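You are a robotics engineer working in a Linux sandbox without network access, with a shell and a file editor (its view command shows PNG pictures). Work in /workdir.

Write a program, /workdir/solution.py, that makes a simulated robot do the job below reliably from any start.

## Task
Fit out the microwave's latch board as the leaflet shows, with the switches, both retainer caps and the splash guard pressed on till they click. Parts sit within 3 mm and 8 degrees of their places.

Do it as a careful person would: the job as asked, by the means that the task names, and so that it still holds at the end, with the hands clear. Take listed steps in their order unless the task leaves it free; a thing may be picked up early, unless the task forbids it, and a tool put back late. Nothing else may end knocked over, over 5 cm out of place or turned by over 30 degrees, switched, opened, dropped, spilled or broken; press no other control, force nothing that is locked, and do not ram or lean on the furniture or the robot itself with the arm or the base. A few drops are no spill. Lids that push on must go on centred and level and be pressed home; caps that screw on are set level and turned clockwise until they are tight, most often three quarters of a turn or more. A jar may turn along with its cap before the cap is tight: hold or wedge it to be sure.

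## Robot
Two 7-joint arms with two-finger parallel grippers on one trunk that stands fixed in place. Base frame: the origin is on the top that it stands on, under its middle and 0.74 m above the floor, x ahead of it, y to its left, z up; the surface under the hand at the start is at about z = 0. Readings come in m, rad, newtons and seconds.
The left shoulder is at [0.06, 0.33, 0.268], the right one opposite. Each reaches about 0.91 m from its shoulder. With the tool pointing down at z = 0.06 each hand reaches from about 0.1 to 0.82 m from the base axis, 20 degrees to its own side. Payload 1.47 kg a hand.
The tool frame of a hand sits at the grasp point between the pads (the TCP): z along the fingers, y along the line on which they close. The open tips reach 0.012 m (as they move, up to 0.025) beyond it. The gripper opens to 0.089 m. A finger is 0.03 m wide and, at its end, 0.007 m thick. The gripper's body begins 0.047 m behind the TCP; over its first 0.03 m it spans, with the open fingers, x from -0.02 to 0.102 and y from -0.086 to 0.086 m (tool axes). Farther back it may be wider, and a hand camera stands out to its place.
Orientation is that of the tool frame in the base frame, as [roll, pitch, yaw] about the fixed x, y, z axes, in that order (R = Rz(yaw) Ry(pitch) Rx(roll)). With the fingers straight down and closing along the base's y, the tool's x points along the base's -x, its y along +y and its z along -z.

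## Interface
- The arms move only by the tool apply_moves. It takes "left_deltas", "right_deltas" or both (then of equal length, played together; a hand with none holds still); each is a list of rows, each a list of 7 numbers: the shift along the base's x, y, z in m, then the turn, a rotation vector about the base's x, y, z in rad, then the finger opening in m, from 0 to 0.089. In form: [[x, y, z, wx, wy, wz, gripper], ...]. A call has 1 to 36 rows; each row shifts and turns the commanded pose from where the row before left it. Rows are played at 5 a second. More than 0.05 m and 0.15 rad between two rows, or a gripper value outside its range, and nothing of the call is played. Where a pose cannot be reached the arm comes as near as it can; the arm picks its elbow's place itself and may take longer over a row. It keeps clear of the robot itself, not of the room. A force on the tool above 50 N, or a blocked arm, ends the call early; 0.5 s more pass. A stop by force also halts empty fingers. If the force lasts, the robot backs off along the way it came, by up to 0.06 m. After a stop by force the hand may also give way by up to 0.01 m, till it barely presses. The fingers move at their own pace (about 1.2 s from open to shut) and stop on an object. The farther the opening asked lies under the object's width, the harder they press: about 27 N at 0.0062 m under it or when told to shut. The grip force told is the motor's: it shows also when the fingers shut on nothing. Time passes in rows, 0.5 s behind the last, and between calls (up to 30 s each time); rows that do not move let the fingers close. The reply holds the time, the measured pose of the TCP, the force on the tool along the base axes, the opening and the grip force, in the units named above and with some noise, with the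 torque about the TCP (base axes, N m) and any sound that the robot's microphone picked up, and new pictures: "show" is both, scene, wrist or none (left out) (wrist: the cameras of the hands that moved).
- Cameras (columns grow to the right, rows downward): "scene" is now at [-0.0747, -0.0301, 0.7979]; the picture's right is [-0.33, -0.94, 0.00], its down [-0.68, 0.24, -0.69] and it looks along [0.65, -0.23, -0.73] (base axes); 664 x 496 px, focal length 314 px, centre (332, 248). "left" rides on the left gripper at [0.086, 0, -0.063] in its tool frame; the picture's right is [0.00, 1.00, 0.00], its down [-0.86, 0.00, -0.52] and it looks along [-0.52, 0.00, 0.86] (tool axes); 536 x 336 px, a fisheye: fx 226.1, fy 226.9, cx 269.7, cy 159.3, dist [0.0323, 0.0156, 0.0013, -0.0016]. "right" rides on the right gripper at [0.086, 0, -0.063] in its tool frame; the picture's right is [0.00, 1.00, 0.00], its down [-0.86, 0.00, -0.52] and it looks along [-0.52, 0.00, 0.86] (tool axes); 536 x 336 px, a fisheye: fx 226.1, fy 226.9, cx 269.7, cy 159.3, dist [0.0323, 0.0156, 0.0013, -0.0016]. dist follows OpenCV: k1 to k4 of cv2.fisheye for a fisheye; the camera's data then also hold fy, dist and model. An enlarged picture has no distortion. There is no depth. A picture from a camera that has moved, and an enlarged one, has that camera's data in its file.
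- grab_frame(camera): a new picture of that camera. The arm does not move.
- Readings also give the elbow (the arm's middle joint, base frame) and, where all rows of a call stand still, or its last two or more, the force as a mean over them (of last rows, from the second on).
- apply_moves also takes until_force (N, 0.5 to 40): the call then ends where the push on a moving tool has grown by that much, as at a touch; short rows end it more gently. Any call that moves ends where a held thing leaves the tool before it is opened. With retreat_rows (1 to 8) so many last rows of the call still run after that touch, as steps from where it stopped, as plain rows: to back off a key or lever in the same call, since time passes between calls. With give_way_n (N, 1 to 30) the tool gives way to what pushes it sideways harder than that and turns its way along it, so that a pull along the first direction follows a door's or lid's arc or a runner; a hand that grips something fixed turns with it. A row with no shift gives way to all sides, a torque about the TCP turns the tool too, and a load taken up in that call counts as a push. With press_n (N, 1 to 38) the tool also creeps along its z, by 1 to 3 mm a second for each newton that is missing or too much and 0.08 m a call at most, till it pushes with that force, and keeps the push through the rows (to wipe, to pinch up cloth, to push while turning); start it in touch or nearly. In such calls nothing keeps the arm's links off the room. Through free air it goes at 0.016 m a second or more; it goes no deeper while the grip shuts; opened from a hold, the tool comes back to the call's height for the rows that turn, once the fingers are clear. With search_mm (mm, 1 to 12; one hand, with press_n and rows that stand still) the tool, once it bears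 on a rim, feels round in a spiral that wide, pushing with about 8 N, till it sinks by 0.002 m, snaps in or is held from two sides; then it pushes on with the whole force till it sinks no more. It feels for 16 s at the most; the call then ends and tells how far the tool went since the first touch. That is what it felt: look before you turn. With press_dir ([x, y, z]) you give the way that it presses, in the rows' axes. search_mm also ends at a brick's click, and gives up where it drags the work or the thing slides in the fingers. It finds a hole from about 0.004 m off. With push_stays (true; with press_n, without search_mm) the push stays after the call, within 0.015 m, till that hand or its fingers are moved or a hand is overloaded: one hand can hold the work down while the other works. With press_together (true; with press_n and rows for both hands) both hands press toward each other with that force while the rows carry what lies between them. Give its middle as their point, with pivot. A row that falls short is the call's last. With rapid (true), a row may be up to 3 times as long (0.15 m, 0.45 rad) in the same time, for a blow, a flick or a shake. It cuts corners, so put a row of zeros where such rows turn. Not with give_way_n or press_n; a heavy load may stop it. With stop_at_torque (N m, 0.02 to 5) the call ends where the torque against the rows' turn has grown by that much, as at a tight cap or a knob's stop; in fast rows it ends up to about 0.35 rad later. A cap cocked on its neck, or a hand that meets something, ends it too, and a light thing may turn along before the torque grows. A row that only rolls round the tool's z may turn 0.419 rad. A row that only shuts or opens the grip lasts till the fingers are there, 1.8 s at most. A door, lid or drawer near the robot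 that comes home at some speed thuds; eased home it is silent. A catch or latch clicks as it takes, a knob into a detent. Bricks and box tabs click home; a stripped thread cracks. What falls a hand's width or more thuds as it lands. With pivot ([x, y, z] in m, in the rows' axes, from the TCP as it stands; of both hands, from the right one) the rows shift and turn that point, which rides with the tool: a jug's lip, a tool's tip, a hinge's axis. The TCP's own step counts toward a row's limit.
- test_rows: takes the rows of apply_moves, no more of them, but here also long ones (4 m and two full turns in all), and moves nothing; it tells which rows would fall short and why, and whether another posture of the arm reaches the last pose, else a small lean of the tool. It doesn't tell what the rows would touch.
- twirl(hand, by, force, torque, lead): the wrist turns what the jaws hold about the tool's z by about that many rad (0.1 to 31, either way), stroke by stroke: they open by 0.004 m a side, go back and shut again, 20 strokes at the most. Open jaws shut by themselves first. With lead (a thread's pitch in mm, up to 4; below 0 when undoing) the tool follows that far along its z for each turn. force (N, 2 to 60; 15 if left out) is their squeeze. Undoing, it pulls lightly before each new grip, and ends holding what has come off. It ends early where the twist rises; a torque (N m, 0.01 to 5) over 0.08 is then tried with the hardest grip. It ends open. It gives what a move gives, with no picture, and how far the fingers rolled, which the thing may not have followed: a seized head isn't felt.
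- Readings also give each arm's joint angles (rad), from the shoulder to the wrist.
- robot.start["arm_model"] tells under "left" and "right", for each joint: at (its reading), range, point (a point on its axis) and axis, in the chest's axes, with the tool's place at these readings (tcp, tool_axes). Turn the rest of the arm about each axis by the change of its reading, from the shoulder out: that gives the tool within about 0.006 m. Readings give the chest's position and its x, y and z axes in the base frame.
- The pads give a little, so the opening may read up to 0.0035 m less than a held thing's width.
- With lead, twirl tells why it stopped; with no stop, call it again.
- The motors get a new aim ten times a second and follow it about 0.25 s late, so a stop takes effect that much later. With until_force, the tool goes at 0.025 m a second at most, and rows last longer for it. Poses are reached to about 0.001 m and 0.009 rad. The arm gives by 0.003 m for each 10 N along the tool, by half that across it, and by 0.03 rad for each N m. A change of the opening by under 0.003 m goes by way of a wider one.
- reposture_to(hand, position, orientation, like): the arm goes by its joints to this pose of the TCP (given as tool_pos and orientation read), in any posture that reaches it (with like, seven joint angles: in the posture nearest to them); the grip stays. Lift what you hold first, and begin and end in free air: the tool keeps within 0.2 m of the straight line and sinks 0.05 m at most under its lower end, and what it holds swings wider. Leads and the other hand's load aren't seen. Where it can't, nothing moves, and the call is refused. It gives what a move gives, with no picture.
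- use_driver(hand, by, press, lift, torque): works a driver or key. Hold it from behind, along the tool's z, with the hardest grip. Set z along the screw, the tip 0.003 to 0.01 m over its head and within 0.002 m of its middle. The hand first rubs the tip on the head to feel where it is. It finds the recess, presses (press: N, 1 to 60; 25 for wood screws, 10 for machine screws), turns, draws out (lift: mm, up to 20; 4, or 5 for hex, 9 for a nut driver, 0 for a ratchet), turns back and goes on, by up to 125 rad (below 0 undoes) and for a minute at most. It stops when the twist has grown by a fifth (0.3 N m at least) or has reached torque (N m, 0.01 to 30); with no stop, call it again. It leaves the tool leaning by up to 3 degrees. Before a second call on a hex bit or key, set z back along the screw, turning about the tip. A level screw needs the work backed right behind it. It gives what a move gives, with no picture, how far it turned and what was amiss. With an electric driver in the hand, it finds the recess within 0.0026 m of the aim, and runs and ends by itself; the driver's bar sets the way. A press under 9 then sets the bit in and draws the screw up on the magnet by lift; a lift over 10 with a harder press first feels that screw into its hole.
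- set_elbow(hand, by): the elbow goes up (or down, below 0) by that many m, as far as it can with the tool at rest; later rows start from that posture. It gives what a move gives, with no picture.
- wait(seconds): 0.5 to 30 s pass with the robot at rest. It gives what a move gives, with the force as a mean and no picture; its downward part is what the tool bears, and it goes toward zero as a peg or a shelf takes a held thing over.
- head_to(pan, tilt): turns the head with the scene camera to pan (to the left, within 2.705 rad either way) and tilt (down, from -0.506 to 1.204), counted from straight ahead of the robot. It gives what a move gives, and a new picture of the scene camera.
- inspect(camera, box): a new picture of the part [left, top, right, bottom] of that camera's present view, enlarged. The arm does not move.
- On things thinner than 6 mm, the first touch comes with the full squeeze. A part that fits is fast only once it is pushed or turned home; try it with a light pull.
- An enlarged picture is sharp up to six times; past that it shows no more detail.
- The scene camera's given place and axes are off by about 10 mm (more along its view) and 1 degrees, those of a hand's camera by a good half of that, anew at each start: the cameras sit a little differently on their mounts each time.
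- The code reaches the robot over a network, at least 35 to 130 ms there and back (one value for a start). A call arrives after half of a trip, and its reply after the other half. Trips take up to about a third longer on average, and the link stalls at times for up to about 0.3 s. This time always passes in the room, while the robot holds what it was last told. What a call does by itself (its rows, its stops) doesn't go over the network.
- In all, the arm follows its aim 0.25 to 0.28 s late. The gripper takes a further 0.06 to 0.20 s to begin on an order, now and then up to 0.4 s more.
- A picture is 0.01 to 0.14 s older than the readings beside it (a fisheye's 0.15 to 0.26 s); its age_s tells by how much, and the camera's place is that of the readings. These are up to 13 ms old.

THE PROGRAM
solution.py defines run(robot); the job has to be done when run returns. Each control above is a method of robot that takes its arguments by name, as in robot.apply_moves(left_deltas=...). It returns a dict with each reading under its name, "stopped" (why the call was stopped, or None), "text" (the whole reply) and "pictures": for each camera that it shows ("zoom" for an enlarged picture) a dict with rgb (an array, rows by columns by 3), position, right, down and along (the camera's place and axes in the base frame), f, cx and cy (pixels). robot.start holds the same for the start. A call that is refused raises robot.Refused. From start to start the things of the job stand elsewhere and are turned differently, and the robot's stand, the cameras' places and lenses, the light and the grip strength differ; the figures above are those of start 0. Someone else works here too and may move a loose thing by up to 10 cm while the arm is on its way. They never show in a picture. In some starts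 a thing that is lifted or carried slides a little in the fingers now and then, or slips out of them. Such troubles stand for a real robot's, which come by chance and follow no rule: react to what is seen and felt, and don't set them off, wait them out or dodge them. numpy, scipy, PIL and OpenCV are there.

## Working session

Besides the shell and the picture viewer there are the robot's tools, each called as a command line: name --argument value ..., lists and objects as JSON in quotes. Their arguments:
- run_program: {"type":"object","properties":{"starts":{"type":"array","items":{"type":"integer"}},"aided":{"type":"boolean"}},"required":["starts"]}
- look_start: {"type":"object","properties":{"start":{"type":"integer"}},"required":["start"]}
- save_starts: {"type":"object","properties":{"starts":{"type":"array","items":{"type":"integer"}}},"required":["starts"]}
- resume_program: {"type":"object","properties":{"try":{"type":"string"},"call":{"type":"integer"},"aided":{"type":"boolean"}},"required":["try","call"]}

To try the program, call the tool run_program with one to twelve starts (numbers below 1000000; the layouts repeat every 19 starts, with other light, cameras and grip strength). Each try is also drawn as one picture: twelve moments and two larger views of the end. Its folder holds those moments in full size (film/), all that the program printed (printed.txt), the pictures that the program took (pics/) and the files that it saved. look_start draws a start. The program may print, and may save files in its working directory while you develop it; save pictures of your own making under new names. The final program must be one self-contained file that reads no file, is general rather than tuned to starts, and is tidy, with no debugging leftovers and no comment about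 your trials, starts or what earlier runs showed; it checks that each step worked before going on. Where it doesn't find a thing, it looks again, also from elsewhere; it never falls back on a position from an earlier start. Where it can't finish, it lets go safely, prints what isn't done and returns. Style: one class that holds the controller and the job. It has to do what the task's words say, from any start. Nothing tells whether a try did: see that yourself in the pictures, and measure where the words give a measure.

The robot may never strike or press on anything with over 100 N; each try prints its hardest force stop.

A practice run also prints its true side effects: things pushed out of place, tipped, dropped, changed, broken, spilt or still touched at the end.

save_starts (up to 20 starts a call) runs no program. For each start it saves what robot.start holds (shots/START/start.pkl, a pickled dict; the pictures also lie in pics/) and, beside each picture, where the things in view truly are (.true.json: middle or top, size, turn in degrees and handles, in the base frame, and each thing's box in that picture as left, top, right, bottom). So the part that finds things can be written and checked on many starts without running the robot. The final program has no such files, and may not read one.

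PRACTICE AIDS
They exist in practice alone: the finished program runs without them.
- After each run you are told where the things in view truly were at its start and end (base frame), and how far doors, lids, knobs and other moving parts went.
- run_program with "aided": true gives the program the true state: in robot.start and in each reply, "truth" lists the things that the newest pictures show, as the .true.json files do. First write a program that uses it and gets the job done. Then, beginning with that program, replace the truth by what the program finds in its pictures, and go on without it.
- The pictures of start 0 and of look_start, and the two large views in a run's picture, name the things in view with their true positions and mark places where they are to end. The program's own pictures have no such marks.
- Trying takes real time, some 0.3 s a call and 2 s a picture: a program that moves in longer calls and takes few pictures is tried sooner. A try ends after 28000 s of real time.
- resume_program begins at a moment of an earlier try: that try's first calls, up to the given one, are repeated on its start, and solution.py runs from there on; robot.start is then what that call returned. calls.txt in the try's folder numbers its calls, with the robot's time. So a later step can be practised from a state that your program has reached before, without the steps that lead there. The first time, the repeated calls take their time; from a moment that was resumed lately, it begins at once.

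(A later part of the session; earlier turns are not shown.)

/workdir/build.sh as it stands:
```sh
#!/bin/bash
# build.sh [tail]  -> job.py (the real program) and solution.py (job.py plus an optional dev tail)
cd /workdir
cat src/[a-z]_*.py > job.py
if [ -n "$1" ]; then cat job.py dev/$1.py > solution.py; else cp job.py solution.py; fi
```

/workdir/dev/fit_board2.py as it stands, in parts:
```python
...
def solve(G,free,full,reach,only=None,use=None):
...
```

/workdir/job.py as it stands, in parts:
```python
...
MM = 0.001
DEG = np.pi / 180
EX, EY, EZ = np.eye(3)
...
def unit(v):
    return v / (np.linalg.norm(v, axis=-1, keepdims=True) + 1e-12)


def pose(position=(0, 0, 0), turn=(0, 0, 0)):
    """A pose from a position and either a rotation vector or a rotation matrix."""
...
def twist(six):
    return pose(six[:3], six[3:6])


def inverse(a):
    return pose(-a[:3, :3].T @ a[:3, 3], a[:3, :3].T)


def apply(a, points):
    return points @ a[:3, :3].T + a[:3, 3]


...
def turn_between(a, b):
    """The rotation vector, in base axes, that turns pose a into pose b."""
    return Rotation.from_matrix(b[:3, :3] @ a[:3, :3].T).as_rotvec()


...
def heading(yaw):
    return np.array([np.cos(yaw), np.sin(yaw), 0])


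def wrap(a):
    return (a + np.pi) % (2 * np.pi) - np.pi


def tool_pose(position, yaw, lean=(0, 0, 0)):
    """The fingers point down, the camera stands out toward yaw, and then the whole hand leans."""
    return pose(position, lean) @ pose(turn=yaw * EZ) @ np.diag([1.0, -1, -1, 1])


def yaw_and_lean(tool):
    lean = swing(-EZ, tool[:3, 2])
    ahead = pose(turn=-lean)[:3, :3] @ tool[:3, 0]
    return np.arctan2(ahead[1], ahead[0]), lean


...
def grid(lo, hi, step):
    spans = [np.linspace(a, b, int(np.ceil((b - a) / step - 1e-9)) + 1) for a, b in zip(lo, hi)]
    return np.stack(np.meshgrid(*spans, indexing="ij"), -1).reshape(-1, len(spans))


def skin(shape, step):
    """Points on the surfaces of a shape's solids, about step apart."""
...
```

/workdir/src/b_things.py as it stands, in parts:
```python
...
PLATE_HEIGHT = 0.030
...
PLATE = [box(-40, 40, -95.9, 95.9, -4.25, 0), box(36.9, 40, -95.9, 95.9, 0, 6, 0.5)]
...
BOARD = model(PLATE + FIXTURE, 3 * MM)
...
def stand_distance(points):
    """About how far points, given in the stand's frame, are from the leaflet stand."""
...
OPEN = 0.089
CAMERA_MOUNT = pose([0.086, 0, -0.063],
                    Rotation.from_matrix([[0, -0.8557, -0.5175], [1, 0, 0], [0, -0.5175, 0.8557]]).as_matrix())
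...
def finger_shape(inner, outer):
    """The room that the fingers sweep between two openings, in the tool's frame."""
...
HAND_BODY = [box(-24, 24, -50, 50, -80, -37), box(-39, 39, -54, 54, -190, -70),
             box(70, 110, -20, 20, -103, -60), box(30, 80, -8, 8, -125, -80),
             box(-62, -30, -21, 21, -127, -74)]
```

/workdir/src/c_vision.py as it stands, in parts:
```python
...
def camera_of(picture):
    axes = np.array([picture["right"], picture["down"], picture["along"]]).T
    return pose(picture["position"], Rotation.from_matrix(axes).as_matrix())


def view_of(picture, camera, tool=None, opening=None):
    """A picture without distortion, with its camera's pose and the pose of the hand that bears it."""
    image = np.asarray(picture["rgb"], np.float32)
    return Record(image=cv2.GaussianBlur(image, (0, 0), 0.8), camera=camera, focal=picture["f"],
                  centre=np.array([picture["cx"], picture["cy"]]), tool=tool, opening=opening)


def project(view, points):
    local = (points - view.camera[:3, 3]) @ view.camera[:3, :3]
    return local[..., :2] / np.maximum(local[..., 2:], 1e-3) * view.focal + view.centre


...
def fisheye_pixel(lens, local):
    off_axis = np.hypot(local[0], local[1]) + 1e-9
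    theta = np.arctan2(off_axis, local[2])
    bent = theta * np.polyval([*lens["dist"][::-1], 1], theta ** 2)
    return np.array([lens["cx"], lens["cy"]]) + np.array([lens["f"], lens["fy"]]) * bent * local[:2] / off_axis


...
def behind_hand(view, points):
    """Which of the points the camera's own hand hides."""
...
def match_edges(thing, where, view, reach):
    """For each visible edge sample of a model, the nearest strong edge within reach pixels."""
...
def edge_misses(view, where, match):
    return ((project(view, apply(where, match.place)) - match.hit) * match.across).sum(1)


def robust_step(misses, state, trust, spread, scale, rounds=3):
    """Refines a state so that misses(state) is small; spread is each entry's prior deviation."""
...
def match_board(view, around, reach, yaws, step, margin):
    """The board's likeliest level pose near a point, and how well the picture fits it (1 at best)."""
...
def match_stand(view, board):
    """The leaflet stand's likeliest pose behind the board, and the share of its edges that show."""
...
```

```bash
cd /workdir; cat >> src/b_things.py <<'E'
HAND_SKIN = skin(HAND_BODY + finger_shape(OPEN, OPEN) + finger_shape(0, 0)[:2], 0.03)


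# ---------------------------------------------------------------- the arm

def arm_frames(arm, joints):
    """Each joint's point and axis, and the tool's pose, at these joint angles."""
    frame, points, axes = arm.chest, [], []
    for point, axis, turned in zip(arm.points, arm.axes, joints - arm.zero):
        points.append(apply(frame, point))
        axes.append(frame[:3, :3] @ axis)
        turn = cv2.Rodrigues(axis * turned)[0]
        frame = frame @ pose(point - turn @ point, turn)
    return np.array(points), np.array(axes), frame @ arm.tool


def follow(arm, joints, goal):
    """Joint angles near the given ones that put the tool at the goal with the elbow high, or None."""
    for _ in range(8):
        points, axes, tool = arm_frames(arm, joints)
        error = np.r_[goal[:3, 3] - tool[:3, 3], 0.3 * turn_between(tool, goal)]
        slopes = np.vstack([np.cross(axes, tool[:3, 3] - points).T, 0.3 * axes.T])
        sideways = unit(np.cross(EZ, points[5] - points[0]))
        swivel = np.cross(axes, points[3] - points) @ sideways * (np.arange(7) < 3)
        slopes = np.vstack([slopes, 0.02 * swivel])
        change = np.linalg.solve(slopes.T @ slopes + 2e-5 * np.eye(7),
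                                 slopes.T @ np.r_[error, 0.02 * (points[0] - points[3]) @ sideways])
        joints = joints + change * min(1, 0.5 / (np.abs(change).max() + 1e-9))
        if np.abs(error).max() < 4 * MM:
            free = ((joints > arm.limits[:, 0] + 0.06) & (joints < arm.limits[:, 1] - 0.06))[3:].all()
            stretch = np.linalg.norm(points[5] - points[0])
            return joints if free and stretch < 0.63 else None
    return None


def arm_balls(arm, joints):
    """The centres and radii of balls that cover the arm between shoulder and hand."""
    points, axes, tool = arm_frames(arm, joints)
    shoulder, elbow, wrist = points[0], points[3], points[5]
    centres = [*np.linspace(shoulder, points[2], 8)[1:], elbow,
               *np.linspace(wrist + axes[4] * ((elbow - wrist) @ axes[4]), wrist, 8),
               tool[:3, 3] - 0.24 * tool[:3, 2]]
    return np.array(centres), np.array([0.062] * 7 + [0.07] + [0.056] * 9)
E
cat > src/m_motion.py <<'E'


# ---------------------------------------------------------------- the controller and the job

HANDS = ("left", "right")
TRAVEL_HEIGHT = 0.11


def fail(reason):
    raise RuntimeError(reason)


class LatchBoardJob:
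    """Drives both arms and the cameras through the steps of the leaflet."""

    def __init__(self, robot):
        self.robot = robot
        self.readings = robot.start
        self.sounds = []
        self.board = self.stand = None
        self.scene_fix = np.eye(4)
        chest = pose(robot.start["chest position"], np.array(robot.start["chest axes"]).T)
        self.arms = {}
        for hand in HANDS:
            data = robot.start["arm_model"][hand]
            self.arms[hand] = Record(
                chest=chest, points=np.array(data["point"]), axes=unit(np.array(data["axis"])),
                zero=np.array(data["at"]), limits=np.array(data["range"]),
                tool=pose(data["tcp"], Rotation.from_matrix(np.array(data["tool_axes"]).T).as_matrix()),
                shoulder=apply(chest, np.array(data["point"][0])), side=1 if hand == "left" else -1,
                lens=robot.start["pictures"][hand], mount=CAMERA_MOUNT, zoom=1.0, calibrated=False,
                opening=OPEN, load=None)

    # ------------------------------------------------------------ readings and moves

    def tool(self, hand):
        turn = Rotation.from_euler("xyz", self.readings[hand + "_orientation"])
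        return pose(self.readings[hand + "_tool_pos"], turn.as_matrix())

    def joints(self, hand):
        return np.array(self.readings[hand + "_joint angles"])

    def width(self, hand):
        return self.readings[hand + "_gripper_width"]

    def force(self, hand):
        return np.array(self.readings[hand + "_ft_force"])

    def note(self, reply):
        self.readings = reply
        self.sounds += [s for s in ("snap", "click", "pop") if s in str(reply.get("heard", ""))]
        return reply["stopped"]

    def play(self, hand, steps, opening=None, rest=0, **options):
        """Plays six-number steps and some rows of rest; returns why the arm stopped early, or None."""
        arm = self.arms[hand]
        arm.opening = arm.opening if opening is None else float(np.clip(opening, 0, OPEN))
        rows = [[*map(float, step), arm.opening] for step in [*steps, *np.zeros((rest, 6))]]
        for first in range(0, len(rows), 36):
            stopped = self.note(self.robot.apply_moves(**{hand + "_deltas": rows[first:first + 36]}, **options))
            if stopped:
                return stopped
        return None

    def move(self, hand, goal, stride=0.03, **options):
        """Moves the tool straight to a pose near by."""
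        tool = self.tool(hand)
        step = np.r_[goal[:3, 3] - tool[:3, 3], turn_between(tool, goal)]
        count = int(max(np.linalg.norm(step[:3]) / stride, np.linalg.norm(step[3:]) / 0.12)) + 1
        return self.play(hand, [step / count] * count, **options)

    def settle(self, hand, goal, within=0.5 * MM):
        """Corrects the tool's pose in free air till it reads as the goal."""
        for _ in range(5):
            tool = self.tool(hand)
            step = np.r_[goal[:3, 3] - tool[:3, 3], turn_between(tool, goal)]
            if np.linalg.norm(step * [1, 1, 0.5, 0.03, 0.03, 0.03]) < within:
                return
            self.move(hand, twist(np.r_[tool[:3, 3] + 0.8 * step[:3], 0.8 * step[3:]])
                      @ pose(turn=tool[:3, :3]), rest=1)

    def azimuth(self, hand, position):
        ahead = position - self.arms[hand].shoulder
        return np.arctan2(ahead[1], ahead[0])

    def waypoints(self, hand, start, joints, goal):
        """Poses on the way to the goal that turn the wrist the way round that its joint allows."""
        (yaw, lean), (goal_yaw, goal_lean) = yaw_and_lean(start), yaw_and_lean(goal)
        nominal = self.azimuth(hand, start[:3, 3]) + self.arms[hand].side * joints[6]
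        ahead = self.azimuth(hand, goal[:3, 3])
        a = np.r_[start[:3, 3], nominal + wrap(yaw - nominal), lean]
        b = np.r_[goal[:3, 3], ahead + wrap(goal_yaw - ahead), goal_lean]
        turn = abs(b[3] - a[3]) + np.linalg.norm(b[4:] - a[4:])
        count = int(max(np.linalg.norm(b[:3] - a[:3]) / 0.045, turn / 0.14)) + 1
        return [tool_pose(w[:3], w[3], w[4:]) for w in np.linspace(a, b, count + 1)[1:]]

    def hand_is_clear(self, hand, tool):
        """Whether the hand and its load keep away from the leaflet stand."""
        load = self.arms[hand].load
        points = HAND_SKIN if load is None else np.vstack([HAND_SKIN, load])
        return self.stand is None or stand_distance(apply(inverse(self.stand) @ tool, points)).min() > 12 * MM

    def trace(self, hand, joints, path):
        """The joint angles at the end of a path, or None if the arm cannot follow it safely."""
        arm = self.arms[hand]
        for tool in path[::-2][::-1]:
            joints = follow(arm, joints, tool) if self.hand_is_clear(hand, tool) else None
            if joints is None:
                return None
            centres, radii = arm_balls(arm, joints)
            if (centres[:, 2] - radii).min() < 0.04:
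                return None
            if self.stand is not None and (stand_distance(apply(inverse(self.stand), centres))
                                           - radii).min() < 12 * MM:
                return None
        return joints

    def route(self, hand, goal, start=None, joints=None):
        """A safe path through free air to the goal and the joint angles at its end, or None."""
        start = self.tool(hand) if start is None else start
        joints = self.joints(hand) if joints is None else joints
        if not self.hand_is_clear(hand, goal):
            return None

        def raised(tool, height, least_x=-1.0):
            return pose([max(tool[0, 3], least_x), tool[1, 3], max(tool[2, 3], height)], tool[:3, :3])

        high = TRAVEL_HEIGHT + (0.05 if max(start[2, 2], goal[2, 2]) > -0.95 else 0)
        for height, least_x in ((high, -1), (high + 0.05, 0.40), (0.3, 0.42)):
            stops = [raised(start, height), raised(start, height, least_x),
                     raised(goal, height, least_x), raised(goal, height), goal]
            path, here, angles = [], start, joints
            for stop in stops:
                if angles is not None and np.abs(stop - here).max() > 1e-9:
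                    leg = self.waypoints(hand, here, angles, stop)
                    path, here, angles = path + leg, stop, self.trace(hand, angles, leg)
            if angles is not None:
                return path, angles
        return None

    def travel(self, hand, goal, opening=None, rest=2):
        """Takes the tool through free air to the goal."""
        path, _ = self.route(hand, goal) or fail(f"the {hand} arm has no safe way")
        steps = [np.r_[b[:3, 3] - a[:3, 3], turn_between(a, b)] for a, b in zip([self.tool(hand)] + path, path)]
        stopped = self.play(hand, steps, opening, rest)
        if stopped or np.linalg.norm(self.tool(hand)[:3, 3] - goal[:3, 3]) > 0.012:
            fail(f"the {hand} arm did not get there: {stopped}")

    def park(self, hand):
        """Takes a hand out of the head camera's view and out of the other hand's way."""
        side = self.arms[hand].side
        place = np.array([0.38, 0.5 * side, 0.30])
        if np.linalg.norm(self.tool(hand)[:3, 3] - place) > 0.02:
            turned = np.clip(side * self.joints(hand)[6], -2.2, 2.2)
            self.travel(hand, tool_pose(place, self.azimuth(hand, place) + turned), rest=0)

    # ------------------------------------------------------------ cameras

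    def window(self, hand, tool, target, radius):
        """The box of the hand camera's picture that shows a ball, or None if the ball is out of view."""
        arm = self.arms[hand]
        local = apply(inverse(tool @ arm.mount), target)
        middle = fisheye_pixel(arm.lens, local)
        size = np.array(arm.lens["rgb"].shape[1::-1])
        half = np.clip(arm.lens["f"] * np.arctan(radius / np.linalg.norm(local)), 42, 0.45 * size[1])
        inside = np.clip(middle, half + 1, size - half - 1)
        if np.abs(inside - middle).max() > 0.35 * half:
            return None
        return [int(v) for v in (*(inside - half), *(inside + half))]

    def look(self, hand, target, radius):
        """An enlarged picture of the hand's camera round a target."""
        arm, tool = self.arms[hand], self.tool(hand)
        window = self.window(hand, tool, target, radius) or fail("the target is out of the camera's view")
        picture = self.robot.inspect(camera=hand, box=window)["pictures"]["zoom"]
        view = view_of(picture, tool @ arm.mount, tool, self.width(hand))
        view.focal *= arm.zoom
        return view

    def viewpoints(self, hand, target, radius, wishes):
        """For each wish (shift, yaw, lean), goes to the nearest pose that can see the target."""
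        ahead = self.azimuth(hand, target)
        if self.arms[hand].side * self.joints(hand)[6] > 0:
            wishes = wishes[::-1]
        for shift, yaw, lean in wishes:
            options = sorted(product((0, 0.04, 0.08, 0.13), np.arange(8) * 45 * DEG, (0, -0.4, 0.4, -0.8, 0.8)),
                             key=lambda o: o[0] + 0.08 * abs(o[2]))
            for away, toward, turned in [o for o in options if o[0] or not o[1]]:
                tool = tool_pose(target + shift + away * heading(ahead + toward), ahead + yaw + turned, lean)
                if self.can_see(hand, tool, target, radius) and self.route(hand, tool):
                    self.travel(hand, tool, OPEN)
                    yield self.look(hand, target, radius)
                    break

    def can_see(self, hand, tool, target, radius):
        view = Record(tool=tool, camera=tool @ self.arms[hand].mount, opening=OPEN)
        near = target + min(0.6 * radius, 0.025) * np.array([EX, -EX, EY, -EY, 0 * EZ])
        sight = np.linspace(target, view.camera[:3, 3], 12)
        return (self.window(hand, tool, target, radius) is not None and not behind_hand(view, near).any()
                and stand_distance(apply(inverse(self.stand), sight)).min() > 0)

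    def scene_view(self, picture):
        return view_of(picture, self.scene_fix @ camera_of(picture))

    def find_board(self):
        """Finds the latch board and the leaflet stand with the head camera."""
        for pan in (self.readings["head pan, tilt"][0], 0.0, -0.5, 0.5):
            reply = self.robot.head_to(pan=float(pan), tilt=0.95)
            self.note(reply)
            self.scene = reply["pictures"]["scene"]
            view = self.scene_view(self.scene)
            score, board = match_board(view, [0.45, 0, PLATE_HEIGHT], 0.45, np.arange(-180, 180, 6) * DEG, 5 * MM, 0.06)
            yaws = np.arctan2(board[1, 0], board[0, 0]) + np.arange(-5, 5.1, 0.5) * DEG
            _, board = match_board(view, board[:3, 3], 0.02, yaws, 2 * MM, 0.03)
            shown, stand = match_stand(view, board)
            if score > 0.62 and shown > 0.5:
                self.board, self.stand = board, stand
                return
        fail("the board and its leaflet were not found")

    def calibrate(self, hand):
        """Measures how the hand's camera is mounted and, with the first hand, where the board is."""
        arm, first = self.arms[hand], not any(a.calibrated for a in self.arms.values())
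        ahead = heading(self.azimuth(hand, self.board[:3, 3]))
        left = np.cross(EZ, ahead)
        wishes = [(0.12 * EZ + 0.03 * left, -2.0, 0 * EZ), (0.11 * EZ - 0.06 * left, -0.7, 0.3 * ahead),
                  (0.13 * EZ + 0.03 * ahead, 0.0, 0 * EZ), (0.11 * EZ + 0.06 * left, 0.7, -0.3 * ahead),
                  (0.12 * EZ - 0.03 * left, 2.0, 0 * EZ)]
        views = list(self.viewpoints(hand, self.board[:3, 3], 0.14, wishes if first else wishes[::2]))
        yaws = np.arctan2(self.board[1, 0], self.board[0, 0]) + np.arange(-5, 5.1) * DEG
        found = [(v, *match_board(v, self.board[:3, 3], 0.045, yaws, MM, 0.006)) for v in views]
        found = [(v, where) for v, score, where in found if score > 0.5]
        if len(found) < (3 if first else 2):
            fail(f"the {hand} camera does not see the board")
        mount, zoom, board, miss = fit_mount(found, arm.mount, self.board, first)
        if miss > 1.0:
            fail(f"the {hand} camera could not be calibrated")
        arm.mount, arm.zoom, arm.calibrated = mount, arm.zoom * zoom, True
        correction = board @ inverse(self.board)
        self.board, self.stand, self.scene_fix = board, correction @ self.stand, correction @ self.scene_fix
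E
cat >> src/c_vision.py <<'E'


def fit_mount(found, mount, board, board_is_free):
    """Fits a hand camera's mount, its focal length and the board's pose to (view, rough board pose) pairs.

    Each view's pose may also be off a little by itself, as the readings are.
    """
    views = [v for v, _ in found]
    focals = [v.focal for v in views]
    loose = [0.03, 0.03, 0.0004, 0.0005, 0.0005, 0.1] if board_is_free else [1e-4] * 6
    spread = [0.008] * 3 + [0.015] * 3 + loose + [0.002] + ([0.2 * MM] * 3 + [0.001] * 3) * len(views)

    def place(state):
        for k, view in enumerate(views):
            view.camera = view.tool @ twist(state[13 + 6 * k:]) @ mount @ twist(state)
            view.focal = focals[k] * (1 + state[12])
        return board @ twist(state[6:])

    marks = grid(PLATE[0].lo * [1, 1, 0], PLATE[0].hi, 0.04)
    seen = [project(v, apply(where, marks)) for v, where in found]

    def mark_misses(state):
        where = place(state)
        return np.concatenate([(project(v, apply(where, marks)) - s).ravel() for v, s in zip(views, seen)])

    state = np.zeros(len(spread))
    for _ in range(2):
        state = robust_step(mark_misses, state, 0.1, spread, 8)
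    for reach in (10, 7, 5, 3, 2, 2):
        matches = [match_edges(BOARD, place(state), v, reach) for v in views]

        def misses(state):
            where = place(state)
            return np.concatenate([edge_misses(v, where, m) for v, m in zip(views, matches)])

        trust = np.concatenate([np.minimum(m.strength / 20, 1) ** 2 for m in matches])
        state = robust_step(misses, state, trust / 4, spread, max(0.4, reach / 4))
    return mount @ twist(state), 1 + state[12], place(state), np.median(np.abs(misses(state)))
E
cat > dev/logged.py <<'E'
import pickle, time, numpy as np
class Logged:
    "dev wrapper: records every call"
    def __init__(s,r):
        s.r=r; s.start=r.start; s.Refused=r.Refused; s.calls=[]; s.t0=time.time()
    def __getattr__(s,name):
        f=getattr(s.r,name)
        def call(**k):
            o=f(**k); s.calls.append((name,k,o)); return o
        return call
    def save(s,**extra):
        pickle.dump(dict(start=s.start,calls=s.calls,**extra),open('calls.pkl','wb'))
E
cat > dev/collect.py <<'E'


def run(robot):
    import sys, time, pickle, json, glob, traceback
    sys.path.insert(0,'/workdir/dev')
    from logged import Logged
    np.set_printoptions(precision=2,suppress=True,linewidth=200)
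    r=Logged(robot); j=LatchBoardJob(r); out=dict(parts=[])
    things=None
    for s in range(19):
        d=pickle.load(open(f'/workdir/shots/{s}/start.pkl','rb'))
        tb={t['name']:t for t in json.load(open(f'/workdir/shots/{s}/pics/000_scene.true.json'))['things']}
        mine={t['name']:t for t in robot.start['truth']}
        if all(np.allclose(mine[k]['centre'],tb[k]['centre'],atol=.003) for k in mine if k in tb and 'cap' not in k):
            things=[]
            for f in sorted(glob.glob(f'/workdir/shots/{s}/pics/*.true.json')):
                for t in json.load(open(f))['things']:
                    if not any(t['name']==u['name'] and t['centre']==u['centre'] for u in things): things.append(t)
    try:
        t0=time.time()
        j.find_board()
        for h in HANDS: j.park(h)
        order=sorted(HANDS,key=lambda h:np.linalg.norm(j.arms[h].shoulder-j.board[:3,3]))
        for h in order:
            j.calibrate(h); j.park(h)
            a=j.arms[h]; e=inverse(CAMERA_MOUNT)@a.mount
            print(h,'mount',e[:3,3]*1000,turn_between(np.eye(4),e)*1000,a.zoom,'board',j.board[:3,3]*1000,turn_between(np.eye(4),j.board)/DEG,time.time()-t0)
        v=j.scene_view(j.scene); out['scene']=[]
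        for y0,y1 in((-.42,.03),(-.03,.42)):
            u=project(v,apply(j.board,grid([-.16,y0,-.03],[.26,y1,0],1)))
            bx=np.clip(np.r_[u.min(0),u.max(0)],0,[664,496]*2).astype(int).tolist()
            p=r.inspect(camera='scene',box=bx)['pictures']['zoom']; print(bx,p['rgb'].shape,p['f']); out['scene'].append(j.scene_view(p))
        for h in order:
            for t in things:
                if 'latch' in t['name']: continue
                c=np.array(t['centre']); dd={k:np.linalg.norm((j.arms[k].shoulder-c)[:2])-(.1 if k==order[0] else 0) for k in HANDS}
                if min(dd,key=dd.get)!=h: continue
                rad=t['size'][0]/2+.018; t1=time.time()
                V=list(j.viewpoints(h,c,rad,[((TRAVEL_HEIGHT-c[2])*EZ,y,0*EZ) for y in(-2.1,0,2.1)]))
                now=[u for u in r.calls[-1][2].get('truth',[]) if u['name']==t['name']]
                print(t['name'],h,len(V),[(v.tool[:3,3]-c).round(2).tolist() for v in V],round(time.time()-t1))
                out['parts'].append(dict(truth=t,now=now,views=V,hand=h))
            if h==order[0]:
                c=apply(j.board,np.array([.09,0,.24]))
                g=tool_pose(c,0)
                if j.route(h,g):
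                    j.travel(h,g); out['leaflet']=j.look(h,apply(j.stand,np.array([-.05,0,.08])),.25); out['wide']=j.look(h,apply(j.board,np.array([.1,0,0])),.4)
            j.park(h)
    except Exception: traceback.print_exc(file=sys.stdout)
    out.update(board=j.board,stand=j.stand,things=things)
    for v in out.get('scene',[])+[v for p in out['parts'] for v in p['views']]+[out[k] for k in('leaflet','wide') if k in out]: v.image=v.image.astype('f2')
    pickle.dump(out,open('data.pkl','wb')); r.save(); print('time',time.time()-t0,j.readings['t'],len(r.calls))
E
./build.sh collect; python3 -c "import solution"; df -h /workdir | tail -1
```

```text
/dev/vda        252G  1.7G   80G   3% /
```

run_program --starts '[0,4]' --aided true

```text
start 0: the program ran to its end; ended at 83 s after 42 calls; force stops 0; side effects: latch leaflet is still touched; picture: runs/012_start0/film.png
truly, at the start (base frame, m): yellow switch lever middle [0.513, -0.346, 0.013], turned 127.0 degrees; green switch lever middle [0.533, 0.094, 0.017], turned -178.0 degrees; black door switch middle [0.604, -0.098, 0.005], turned 47.0 degrees; red door switch middle [0.458, -0.271, 0.017], turned -44.0 degrees; blue door switch middle [0.417, 0.18, 0.005], turned -8.0 degrees; black retainer cap middle [0.605, 0.034, 0.006], turned 104.0 degrees; black retainer cap middle [0.455, 0.048, 0.018], turned 106.0 degrees; splash guard middle [0.496, -0.09, 0.026], turned -84.0 degrees; latch leaflet middle [0.224, -0.234, 0.133], turned 89.0 degrees; latch board middle [0.402, -0.11, 0.03], turned 90.0 degrees; latch job board middle [0.45, -0.11, 0.006], turned 90.0 degrees
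truly, at the end (base frame, m): yellow switch lever middle [0.513, -0.346, 0.013], turned 127.0 degrees; green switch lever middle [0.533, 0.094, 0.017], turned -178.0 degrees; black door switch middle [0.604, -0.098, 0.005], turned 47.0 degrees; red door switch middle [0.458, -0.271, 0.017], turned -44.0 degrees; blue door switch middle [0.417, 0.18, 0.005], turned -8.0 degrees; black retainer cap middle [0.605, 0.034, 0.006], turned 104.0 degrees; black retainer cap middle [0.455, 0.048, 0.018], turned 106.0 degrees; splash guard middle [0.496, -0.09, 0.026], turned -84.0 degrees; latch job board middle [0.45, -0.11, 0.006], turned 90.0 degrees; latch board middle [0.402, -0.11, 0.03], turned 90.0 degrees; blue work t-shirt middle [0.339, 0.821, 0.016]; latch leaflet middle [0.225, -0.234, 0.133], turned 89.0 degrees
right mount [-1.8   1.29  1.02] [-1.49  0.3   3.48] 1.0000956403667447 board [ 401.81 -109.96   30.13] [ 0.   -0.   -0.08] 38.48133850097656
left mount [ 2.72 -2.28 -4.52] [11.07 -4.24  4.43] 1.0000680439572416 board [ 401.88 -109.94   30.13] [ 0.   -0.   -0.08] 59.65368938446045
[270, 173, 459, 322] (496, 664, 3) 1046.8
[144, 199, 329, 374] (496, 664, 3) 891.3
yellow switch lever right 3 [[-0.0, -0.0, 0.1], [0.0, 0.0, 0.1], [-0.0, 0.0, 0.1]] 15
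black door switch right 3 [[0.0, -0.0, 0.1], [-0.0, 0.0, 0.11], [0.0, -0.0, 0.1]] 15
red door switch right 3 [[0.0, -0.0, 0.09], [-0.0, 0.0, 0.09], [-0.0, 0.0, 0.09]] 14
Traceback (most recent call last):
  File "solution.py", line 859, in run
    V=list(j.viewpoints(h,c,rad,[((TRAVEL_HEIGHT-c[2])*EZ,y,0*EZ) for y in(-2.1,0,2.1)]))
  File "solution.py", line 771, in viewpoints
    self.travel(hand, tool, OPEN)
    ~~~~~~~~~~~^^^^^^^^^^^^^^^^^^
  File "solution.py", line 727, in travel
    fail(f"the {hand} arm did not get there: {stopped}")
    ~~~~^^^^^^^^^^^^^^^^^^^^^^^^^^^^^^^^^^^^^^^^^^^^^^^^
  File "solution.py", line 590, in fail
    raise RuntimeError(reason)
RuntimeError: the right arm did not get there: stopped in row 10 (right hand): the arm was blocked (upper arm on something outside); the commanded pose is now the measured one
time 108.15856742858887 83.2 42

start 4: the program ran to its end; ended at 151 s after 73 calls; force stops 0; side effects: none; picture: runs/012_start4/film.png
truly, at the start (base frame, m): yellow switch lever middle [0.33, -0.028, 0.017], turned 90.0 degrees; green switch lever middle [0.515, 0.418, 0.005], turned -147.0 degrees; black door switch middle [0.408, -0.015, 0.017], turned 34.0 degrees; red door switch middle [0.557, 0.247, 0.005], turned -64.0 degrees; blue door switch middle [0.28, 0.44, 0.005], turned -137.0 degrees; black retainer cap middle [0.247, 0.291, 0.006], turned 75.0 degrees; black retainer cap middle [0.551, 0.047, 0.006], turned -124.0 degrees; splash guard middle [0.465, 0.14, 0.026], turned 90.0 degrees; latch board middle [0.352, 0.14, 0.03], turned 90.0 degrees; latch job board middle [0.4, 0.14, 0.006], turned 90.0 degrees; latch leaflet middle [0.159, 0.02, 0.133], turned 90.0 degrees
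truly, at the end (base frame, m): yellow switch lever middle [0.33, -0.028, 0.017], turned 90.0 degrees; green switch lever middle [0.515, 0.418, 0.005], turned -147.0 degrees; black door switch middle [0.408, -0.015, 0.017], turned 34.0 degrees; red door switch middle [0.557, 0.247, 0.005], turned -64.0 degrees; blue door switch middle [0.28, 0.44, 0.005], turned -137.0 degrees; black retainer cap middle [0.247, 0.291, 0.006], turned 75.0 degrees; black retainer cap middle [0.551, 0.047, 0.006], turned -124.0 degrees; splash guard middle [0.466, 0.14, 0.026], turned 90.0 degrees; latch board middle [0.352, 0.14, 0.03], turned 90.0 degrees; latch job board middle [0.4, 0.14, 0.006], turned 90.0 degrees; latch leaflet middle [0.179, 0.006, 0.133], turned 86.0 degrees
left mount [ 0.09  6.05 -0.7 ] [ 2.02  9.22 -0.44] 1.0002496471482223 board [351.91 140.08  29.96] [-0.   -0.   -0.04] 38.84684658050537
right mount [ -1.    -0.73 -10.95] [-1.29 -6.09 -3.74] 0.9998855942446174 board [351.95 140.1   29.96] [-0.   -0.   -0.04] 59.38922643661499
[297, 212, 468, 367] (496, 664, 3) 913.5
[170, 194, 350, 331] (496, 664, 3) 1033.6
yellow switch lever left 3 [[-0.0, 0.0, 0.09], [0.0, -0.0, 0.09], [-0.0, 0.0, 0.09]] 17
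green switch lever left 3 [[-0.0, 0.0, 0.11], [0.0, -0.0, 0.1], [0.0, -0.0, 0.1]] 17
black door switch left 3 [[-0.0, 0.0, 0.09], [-0.0, -0.0, 0.09], [0.0, 0.0, 0.09]] 13
red door switch left 3 [[0.0, 0.0, 0.1], [-0.0, -0.0, 0.1], [0.0, 0.0, 0.1]] 15
blue door switch left 3 [[0.0, -0.0, 0.1], [-0.0, -0.0, 0.11], [-0.0, 0.0, 0.1]] 14
black retainer cap left 3 [[0.04, -0.01, 0.1], [0.04, -0.01, 0.1], [0.04, -0.01, 0.1]] 15
black retainer cap left 3 [[0.0, 0.01, 0.1], [-0.0, -0.0, 0.11], [0.0, -0.0, 0.1]] 15
splash guard left 3 [[-0.0, -0.0, 0.08], [0.0, -0.0, 0.09], [0.0, 0.0, 0.08]] 13
Traceback (most recent call last):
  File "solution.py", line 867, in run
    j.travel(h,g); out['leaflet']=j.look(h,apply(j.stand,np.array([-.05,0,.08])),.25); out['wide']=j.look(h,apply(j.board,np.array([.1,0,0])),.4)
                                                                                                   ~~~~~~^^^^^^^^^^^^^^^^^^^^^^^^^^^^^^^^^^^^^^^^
  File "solution.py", line 754, in look
    window = self.window(hand, tool, target, radius) or fail("the target is out of the camera's view")
                                                        ~~~~^^^^^^^^^^^^^^^^^^^^^^^^^^^^^^^^^^^^^^^^^^
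  File "solution.py", line 590, in fail
    raise RuntimeError(reason)
RuntimeError: the target is out of the camera's view
time 185.21156477928162 150.4 73
```

```bash
cd /workdir; cat > dev/t_arm.py <<'E'
import sys; sys.path.insert(0,'/workdir')
from job import *
import pickle
np.set_printoptions(precision=3,suppress=True,linewidth=200)
for run in sys.argv[1:]:
    D=pickle.load(open(f'/workdir/runs/{run}/calls.pkl','rb')); d=pickle.load(open(f'/workdir/runs/{run}/data.pkl','rb'))
    j=LatchBoardJob(Record(start=D['start'])); j.stand=d['stand']; print(run,j.stand[:3,3])
    for n,(name,k,o) in enumerate(D['calls']):
        lf=[t['centre']+[t['yaw']] for t in o.get('truth',[]) if t['name']=='latch leaflet']
        if name!='apply_moves': 
            if lf: print('   ',lf)
            continue
        h='left' if 'left_deltas' in k else 'right'; j.readings=o; q=j.joints(h)
        c,r=arm_balls(j.arms[h],q); g=stand_distance(apply(inverse(j.stand),c))-r
        q2=follow(j.arms[h],q,j.tool(h)); 
        if g.min()<.07: print(n,h,j.tool(h)[:3,3],q,'gap',round(g.min()*1000),g.argmin(),o['stopped'])
E
python3 dev/t_arm.py 012_start0 012_start4 | uniq; ls runs/012_start0 runs/012_start0/film
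```

```text
012_start0 [ 0.319 -0.238  0.   ]
    [[0.224, -0.234, 0.133, 89.0]]
2 right [ 0.381 -0.5    0.302] [ 0.705 -0.723 -0.874  2.18  -0.536  1.491 -1.686] gap 68 0 None
3 right [ 0.418 -0.13   0.148] [ 1.431 -0.148 -0.911  2.388 -0.154  0.848 -1.96 ] gap 52 0 None
    [[0.224, -0.234, 0.133, 89.0]]
5 right [ 0.366 -0.055  0.14 ] [ 1.417 -0.009 -0.552  2.321 -0.361  0.944 -0.19 ] gap 52 0 None
    [[0.224, -0.234, 0.133, 89.0]]
7 right [ 0.426 -0.087  0.162] [ 1.253 -0.023 -0.667  2.264 -0.019  0.895  0.014] gap 52 0 None
    [[0.224, -0.234, 0.133, 89.0]]
9 right [ 0.434 -0.155  0.141] [ 1.091 -0.012 -0.782  2.321  0.347  0.941  0.208] gap 52 0 None
    [[0.224, -0.234, 0.133, 89.0]]
11 right [ 0.384 -0.08   0.149] [ 1.093 -0.101 -0.429  2.386 -0.058  0.846  2.115] gap 53 0 None
    [[0.224, -0.234, 0.133, 89.0]]
13 right [ 0.382 -0.5    0.299] [ 0.475 -0.583 -0.752  2.206 -0.389  1.395  2.491] gap 68 0 None
    [[0.224, -0.234, 0.133, 89.0]]
23 right [ 0.511 -0.347  0.111] [ 0.829  0.175 -0.876  2.267  0.185  0.777  1.958] gap 47 0 None
    [[0.224, -0.234, 0.133, 89.0]]
25 right [ 0.514 -0.345  0.11 ] [ 0.56   0.147 -0.6    2.26   0.119  0.768 -0.086] gap 47 0 None
    [[0.224, -0.234, 0.133, 89.0]]
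27 right [ 0.511 -0.346  0.11 ] [ 0.349  0.12  -0.387  2.276  0.063  0.756 -2.143] gap 47 0 None
    [[0.224, -0.234, 0.133, 89.0]]
29 right [ 0.605 -0.099  0.11 ] [ 0.595  0.545 -0.236  1.66   0.154  0.962 -2.203] gap 33 0 None
    [[0.224, -0.234, 0.133, 89.0]]
31 right [ 0.603 -0.097  0.11 ] [ 0.904  0.614 -0.614  1.66   0.408  1.    -0.253] gap 35 0 None
    [[0.224, -0.234, 0.133, 89.0]]
33 right [ 0.605 -0.098  0.11 ] [ 1.14   0.787 -0.97   1.625  0.709  1.121  1.681] gap 36 0 None
    [[0.224, -0.234, 0.133, 89.0]]
35 right [ 0.459 -0.272  0.11 ] [ 1.775  0.417 -1.649  2.424  0.579  0.841  1.655] gap 54 0 None
    [[0.224, -0.234, 0.133, 89.0]]
37 right [ 0.458 -0.271  0.11 ] [ 2.08   0.113 -1.93   2.457  0.159  0.726 -0.115] gap 54 0 None
    [[0.224, -0.234, 0.133, 89.0]]
39 right [ 0.457 -0.27   0.11 ] [ 2.215  0.084 -2.065  2.459  0.112  0.721 -2.183] gap 54 0 None
    [[0.224, -0.234, 0.133, 89.0]]
41 right [0.597 0.018 0.113] [ 3.061 -1.    -2.075  1.34  -0.869  1.297 -1.667] gap -3 1 stopped in row 10 (right hand): the arm was blocked (upper arm on something outside); the commanded pose is now the measured one
012_start4 [ 0.257  0.02  -0.   ]
    [[0.159, 0.02, 0.133, 90.0]]
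1 left [0.38  0.499 0.3  ] [ 0.3   -0.518 -0.63   2.218 -0.298  1.361 -1.916] gap 68 0 None
3 left [0.35  0.172 0.153] [ 0.775 -0.387 -0.272  2.639 -0.134  0.883 -1.983] gap 69 0 None
    [[0.159, 0.02, 0.133, 90.0]]
5 left [0.306 0.096 0.136] [ 0.646 -0.236  0.267  2.569 -0.283  0.916 -0.204] gap 64 0 None
    [[0.159, 0.02, 0.133, 90.0]]
7 left [0.363 0.127 0.162] [ 0.508 -0.262  0.08   2.515  0.024  0.892 -0.021] gap 64 0 None
    [[0.159, 0.02, 0.133, 90.0]]
9 left [0.37  0.196 0.14 ] [ 0.361 -0.244 -0.11   2.567  0.323  0.941  0.162] gap 62 0 None
    [[0.159, 0.02, 0.133, 90.0]]
11 left [0.32 0.12 0.15] [ 0.295 -0.382  0.38   2.632  0.183  0.871  1.946] gap 65 0 None
    [[0.159, 0.02, 0.133, 90.0]]
13 left [0.381 0.498 0.3  ] [-0.298 -0.396 -0.154  2.217 -0.061  1.321  2.007] gap 58 0 None
    [[0.173, 0.026, 0.133, 86.0]]
16 right [0.367 0.168 0.166] [ 1.843  0.756 -1.121  1.597  0.707  1.246 -0.422] gap 60 1 None
    [[0.173, 0.026, 0.133, 86.0]]
18 right [0.327 0.158 0.149] [ 2.096  0.976 -1.424  1.733  0.99   1.354  1.454] gap 61 1 None
    [[0.173, 0.026, 0.133, 86.0]]
23 left [ 0.33  -0.027  0.111] [ 0.337  0.119  0.592  2.288 -0.094  0.761  2.173] gap 53 0 None
    [[0.173, 0.026, 0.133, 86.0]]
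25 left [ 0.331 -0.029  0.109] [ 0.188  0.148  0.744  2.279 -0.147  0.761  0.11 ] gap 53 0 None
    [[0.173, 0.026, 0.133, 86.0]]
27 left [ 0.328 -0.028  0.109] [-0.03   0.185  0.97   2.283 -0.22   0.773 -1.936] gap 53 0 None
    [[0.173, 0.026, 0.133, 86.0]]
29 left [0.515 0.418 0.112] [-0.578  0.154  0.393  2.229 -0.079  0.775 -2.046] gap 57 0 None
31 left [0.517 0.418 0.109] [-0.454  0.159  0.267  2.224 -0.056  0.766  0.038] gap 56 0 None
33 left [0.515 0.417 0.11 ] [-0.26   0.145  0.072  2.232 -0.01   0.764  2.11 ] gap 55 0 None
35 left [ 0.407 -0.014  0.11 ] [ 0.236  0.258  0.565  2.128 -0.192  0.803  2.239] gap 50 0 None
    [[0.179, 0.006, 0.133, 86.0]]
37 left [ 0.407 -0.017  0.11 ] [-0.049  0.34   0.874  2.117 -0.36   0.833  0.262] gap 51 0 None
    [[0.179, 0.006, 0.133, 86.0]]
39 left [ 0.408 -0.014  0.111] [-0.363  0.602  1.253  2.086 -0.709  0.974 -1.606] gap 54 0 None
    [[0.179, 0.006, 0.133, 86.0]]
41 left [0.559 0.249 0.109] [-0.873  0.579  1.143  2.026 -0.649  0.963 -1.656] gap 65 0 None
    [[0.179, 0.006, 0.133, 86.0]]
43 left [0.555 0.244 0.11 ] [-0.55   0.353  0.763  2.066 -0.323  0.841  0.23 ] gap 57 0 None
    [[0.179, 0.006, 0.133, 86.0]]
45 left [0.557 0.249 0.11 ] [-0.241  0.29   0.422  2.065 -0.159  0.822  2.211] gap 54 0 None
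    [[0.179, 0.006, 0.133, 86.0]]
47 left [0.281 0.44  0.11 ] [-0.578 -0.641  0.138  2.962  0.112  0.819  2.021] gap 52 0 None
    [[0.179, 0.006, 0.133, 86.0]]
49 left [0.279 0.438 0.111] [-0.202 -0.679 -0.305  2.964 -0.253  0.848  0.188] gap 61 0 None
    [[0.179, 0.006, 0.133, 86.0]]
57 left [0.287 0.283 0.11 ] [-0.099 -0.752  0.368  2.997  0.321  0.888  1.861] gap 64 0 None
    [[0.179, 0.006, 0.133, 86.0]]
59 left [0.554 0.052 0.106] [ 0.021  0.529  0.572  1.78  -0.349  0.941  2.321] gap 47 0 None
    [[0.179, 0.006, 0.133, 86.0]]
61 left [0.547 0.042 0.114] [-0.244  0.668  0.946  1.761 -0.616  1.044  0.4  ] gap 51 0 None
    [[0.179, 0.006, 0.133, 86.0]]
63 left [0.552 0.047 0.11 ] [-0.415  0.92   1.243  1.724 -0.93   1.215 -1.546] gap 55 0 None
    [[0.179, 0.006, 0.133, 86.0]]
65 left [0.464 0.14  0.108] [-0.935  0.777  1.506  2.225 -0.92   1.084 -1.443] gap 68 0 None
    [[0.179, 0.006, 0.133, 86.0]]
67 left [0.465 0.14  0.113] [-0.815  0.33   1.286  2.269 -0.442  0.829  0.328] gap 61 0 None
    [[0.179, 0.006, 0.133, 86.0]]
69 left [0.465 0.14  0.109] [-0.435  0.162  0.883  2.286 -0.185  0.763  2.238] gap 56 0 None
    [[0.179, 0.006, 0.133, 86.0]]
71 left [0.442 0.139 0.269] [-0.408 -0.246  0.794  2.1    0.187  1.22   0.304] gap 56 0 None
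    [[0.179, 0.006, 0.133, 86.0]]
runs/012_start0:
calls.pkl
calls.txt
data.pkl
film
film.png
pics
printed.txt
solution.py

runs/012_start0/film:
00_0s.png
01_1s.png
02_9s.png
03_21s.png
04_29s.png
05_37s.png
06_46s.png
07_54s.png
08_61s.png
09_76s.png
10_83s.png
11_83s.png
```

View /workdir/runs/012_start0/film.png

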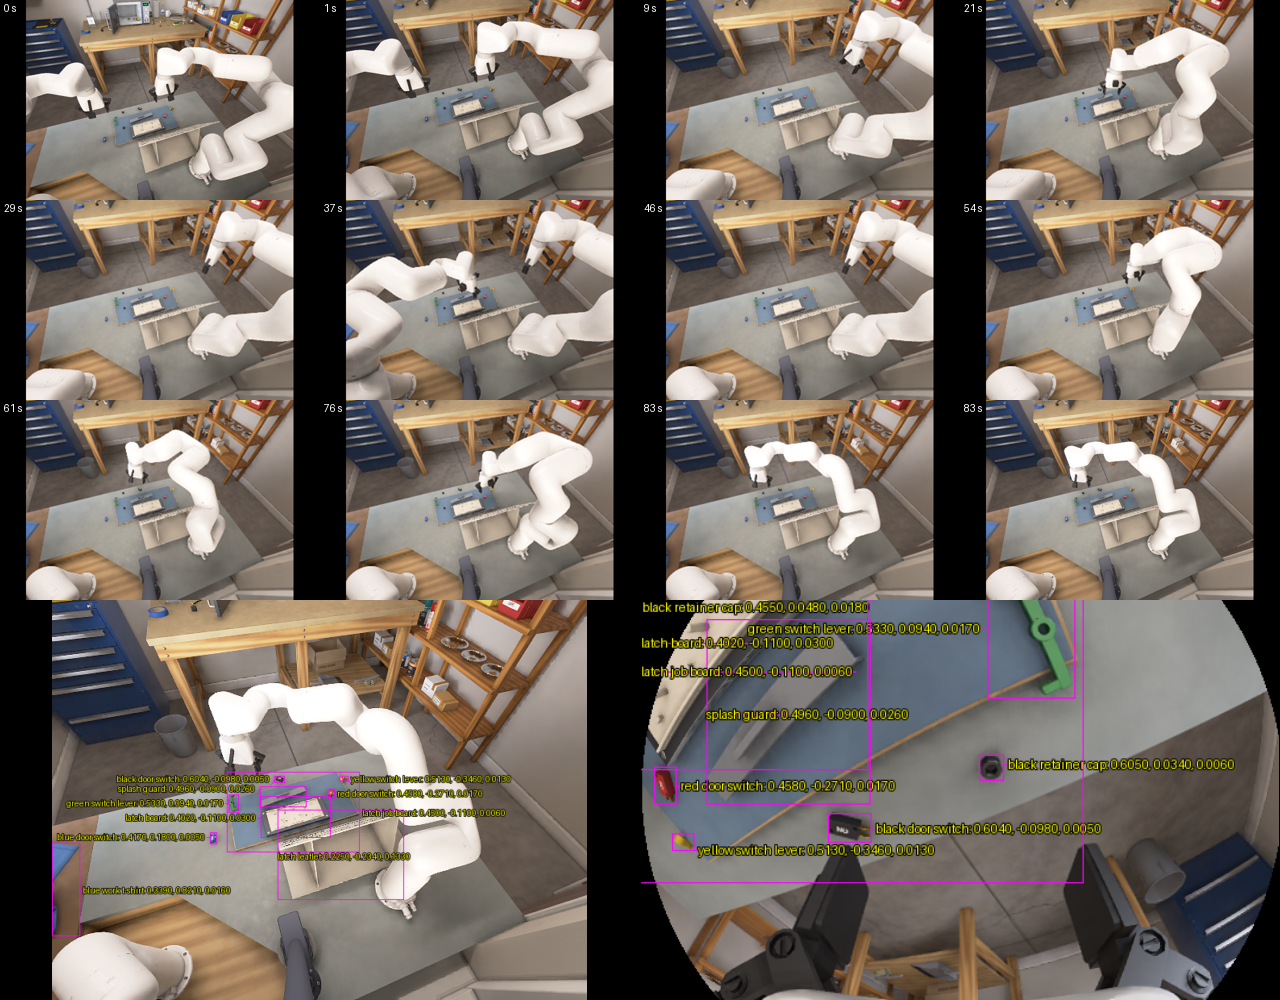

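```bash
cd /workdir; ls runs/012_start4/film; python3 - <<'E'
import cv2,glob,numpy as np
F=sorted(glob.glob('/workdir/runs/012_start4/film/*.png'))
I=[cv2.imread(f) for f in F]; print(I[0].shape)
I=[cv2.resize(I[k][150:,:560],None,fx=1.1,fy=1.1) for k in (1,2,3,4,5,6,7,8,9)]
cv2.imwrite('/tmp/a.png',np.vstack([np.hstack(I[k:k+3]) for k in (0,3,6)]))
E
```

```text
00_0s.png
01_9s.png
02_21s.png
03_30s.png
04_48s.png
05_66s.png
06_83s.png
07_99s.png
08_114s.png
09_124s.png
10_142s.png
11_151s.png
(400, 640, 3)
```

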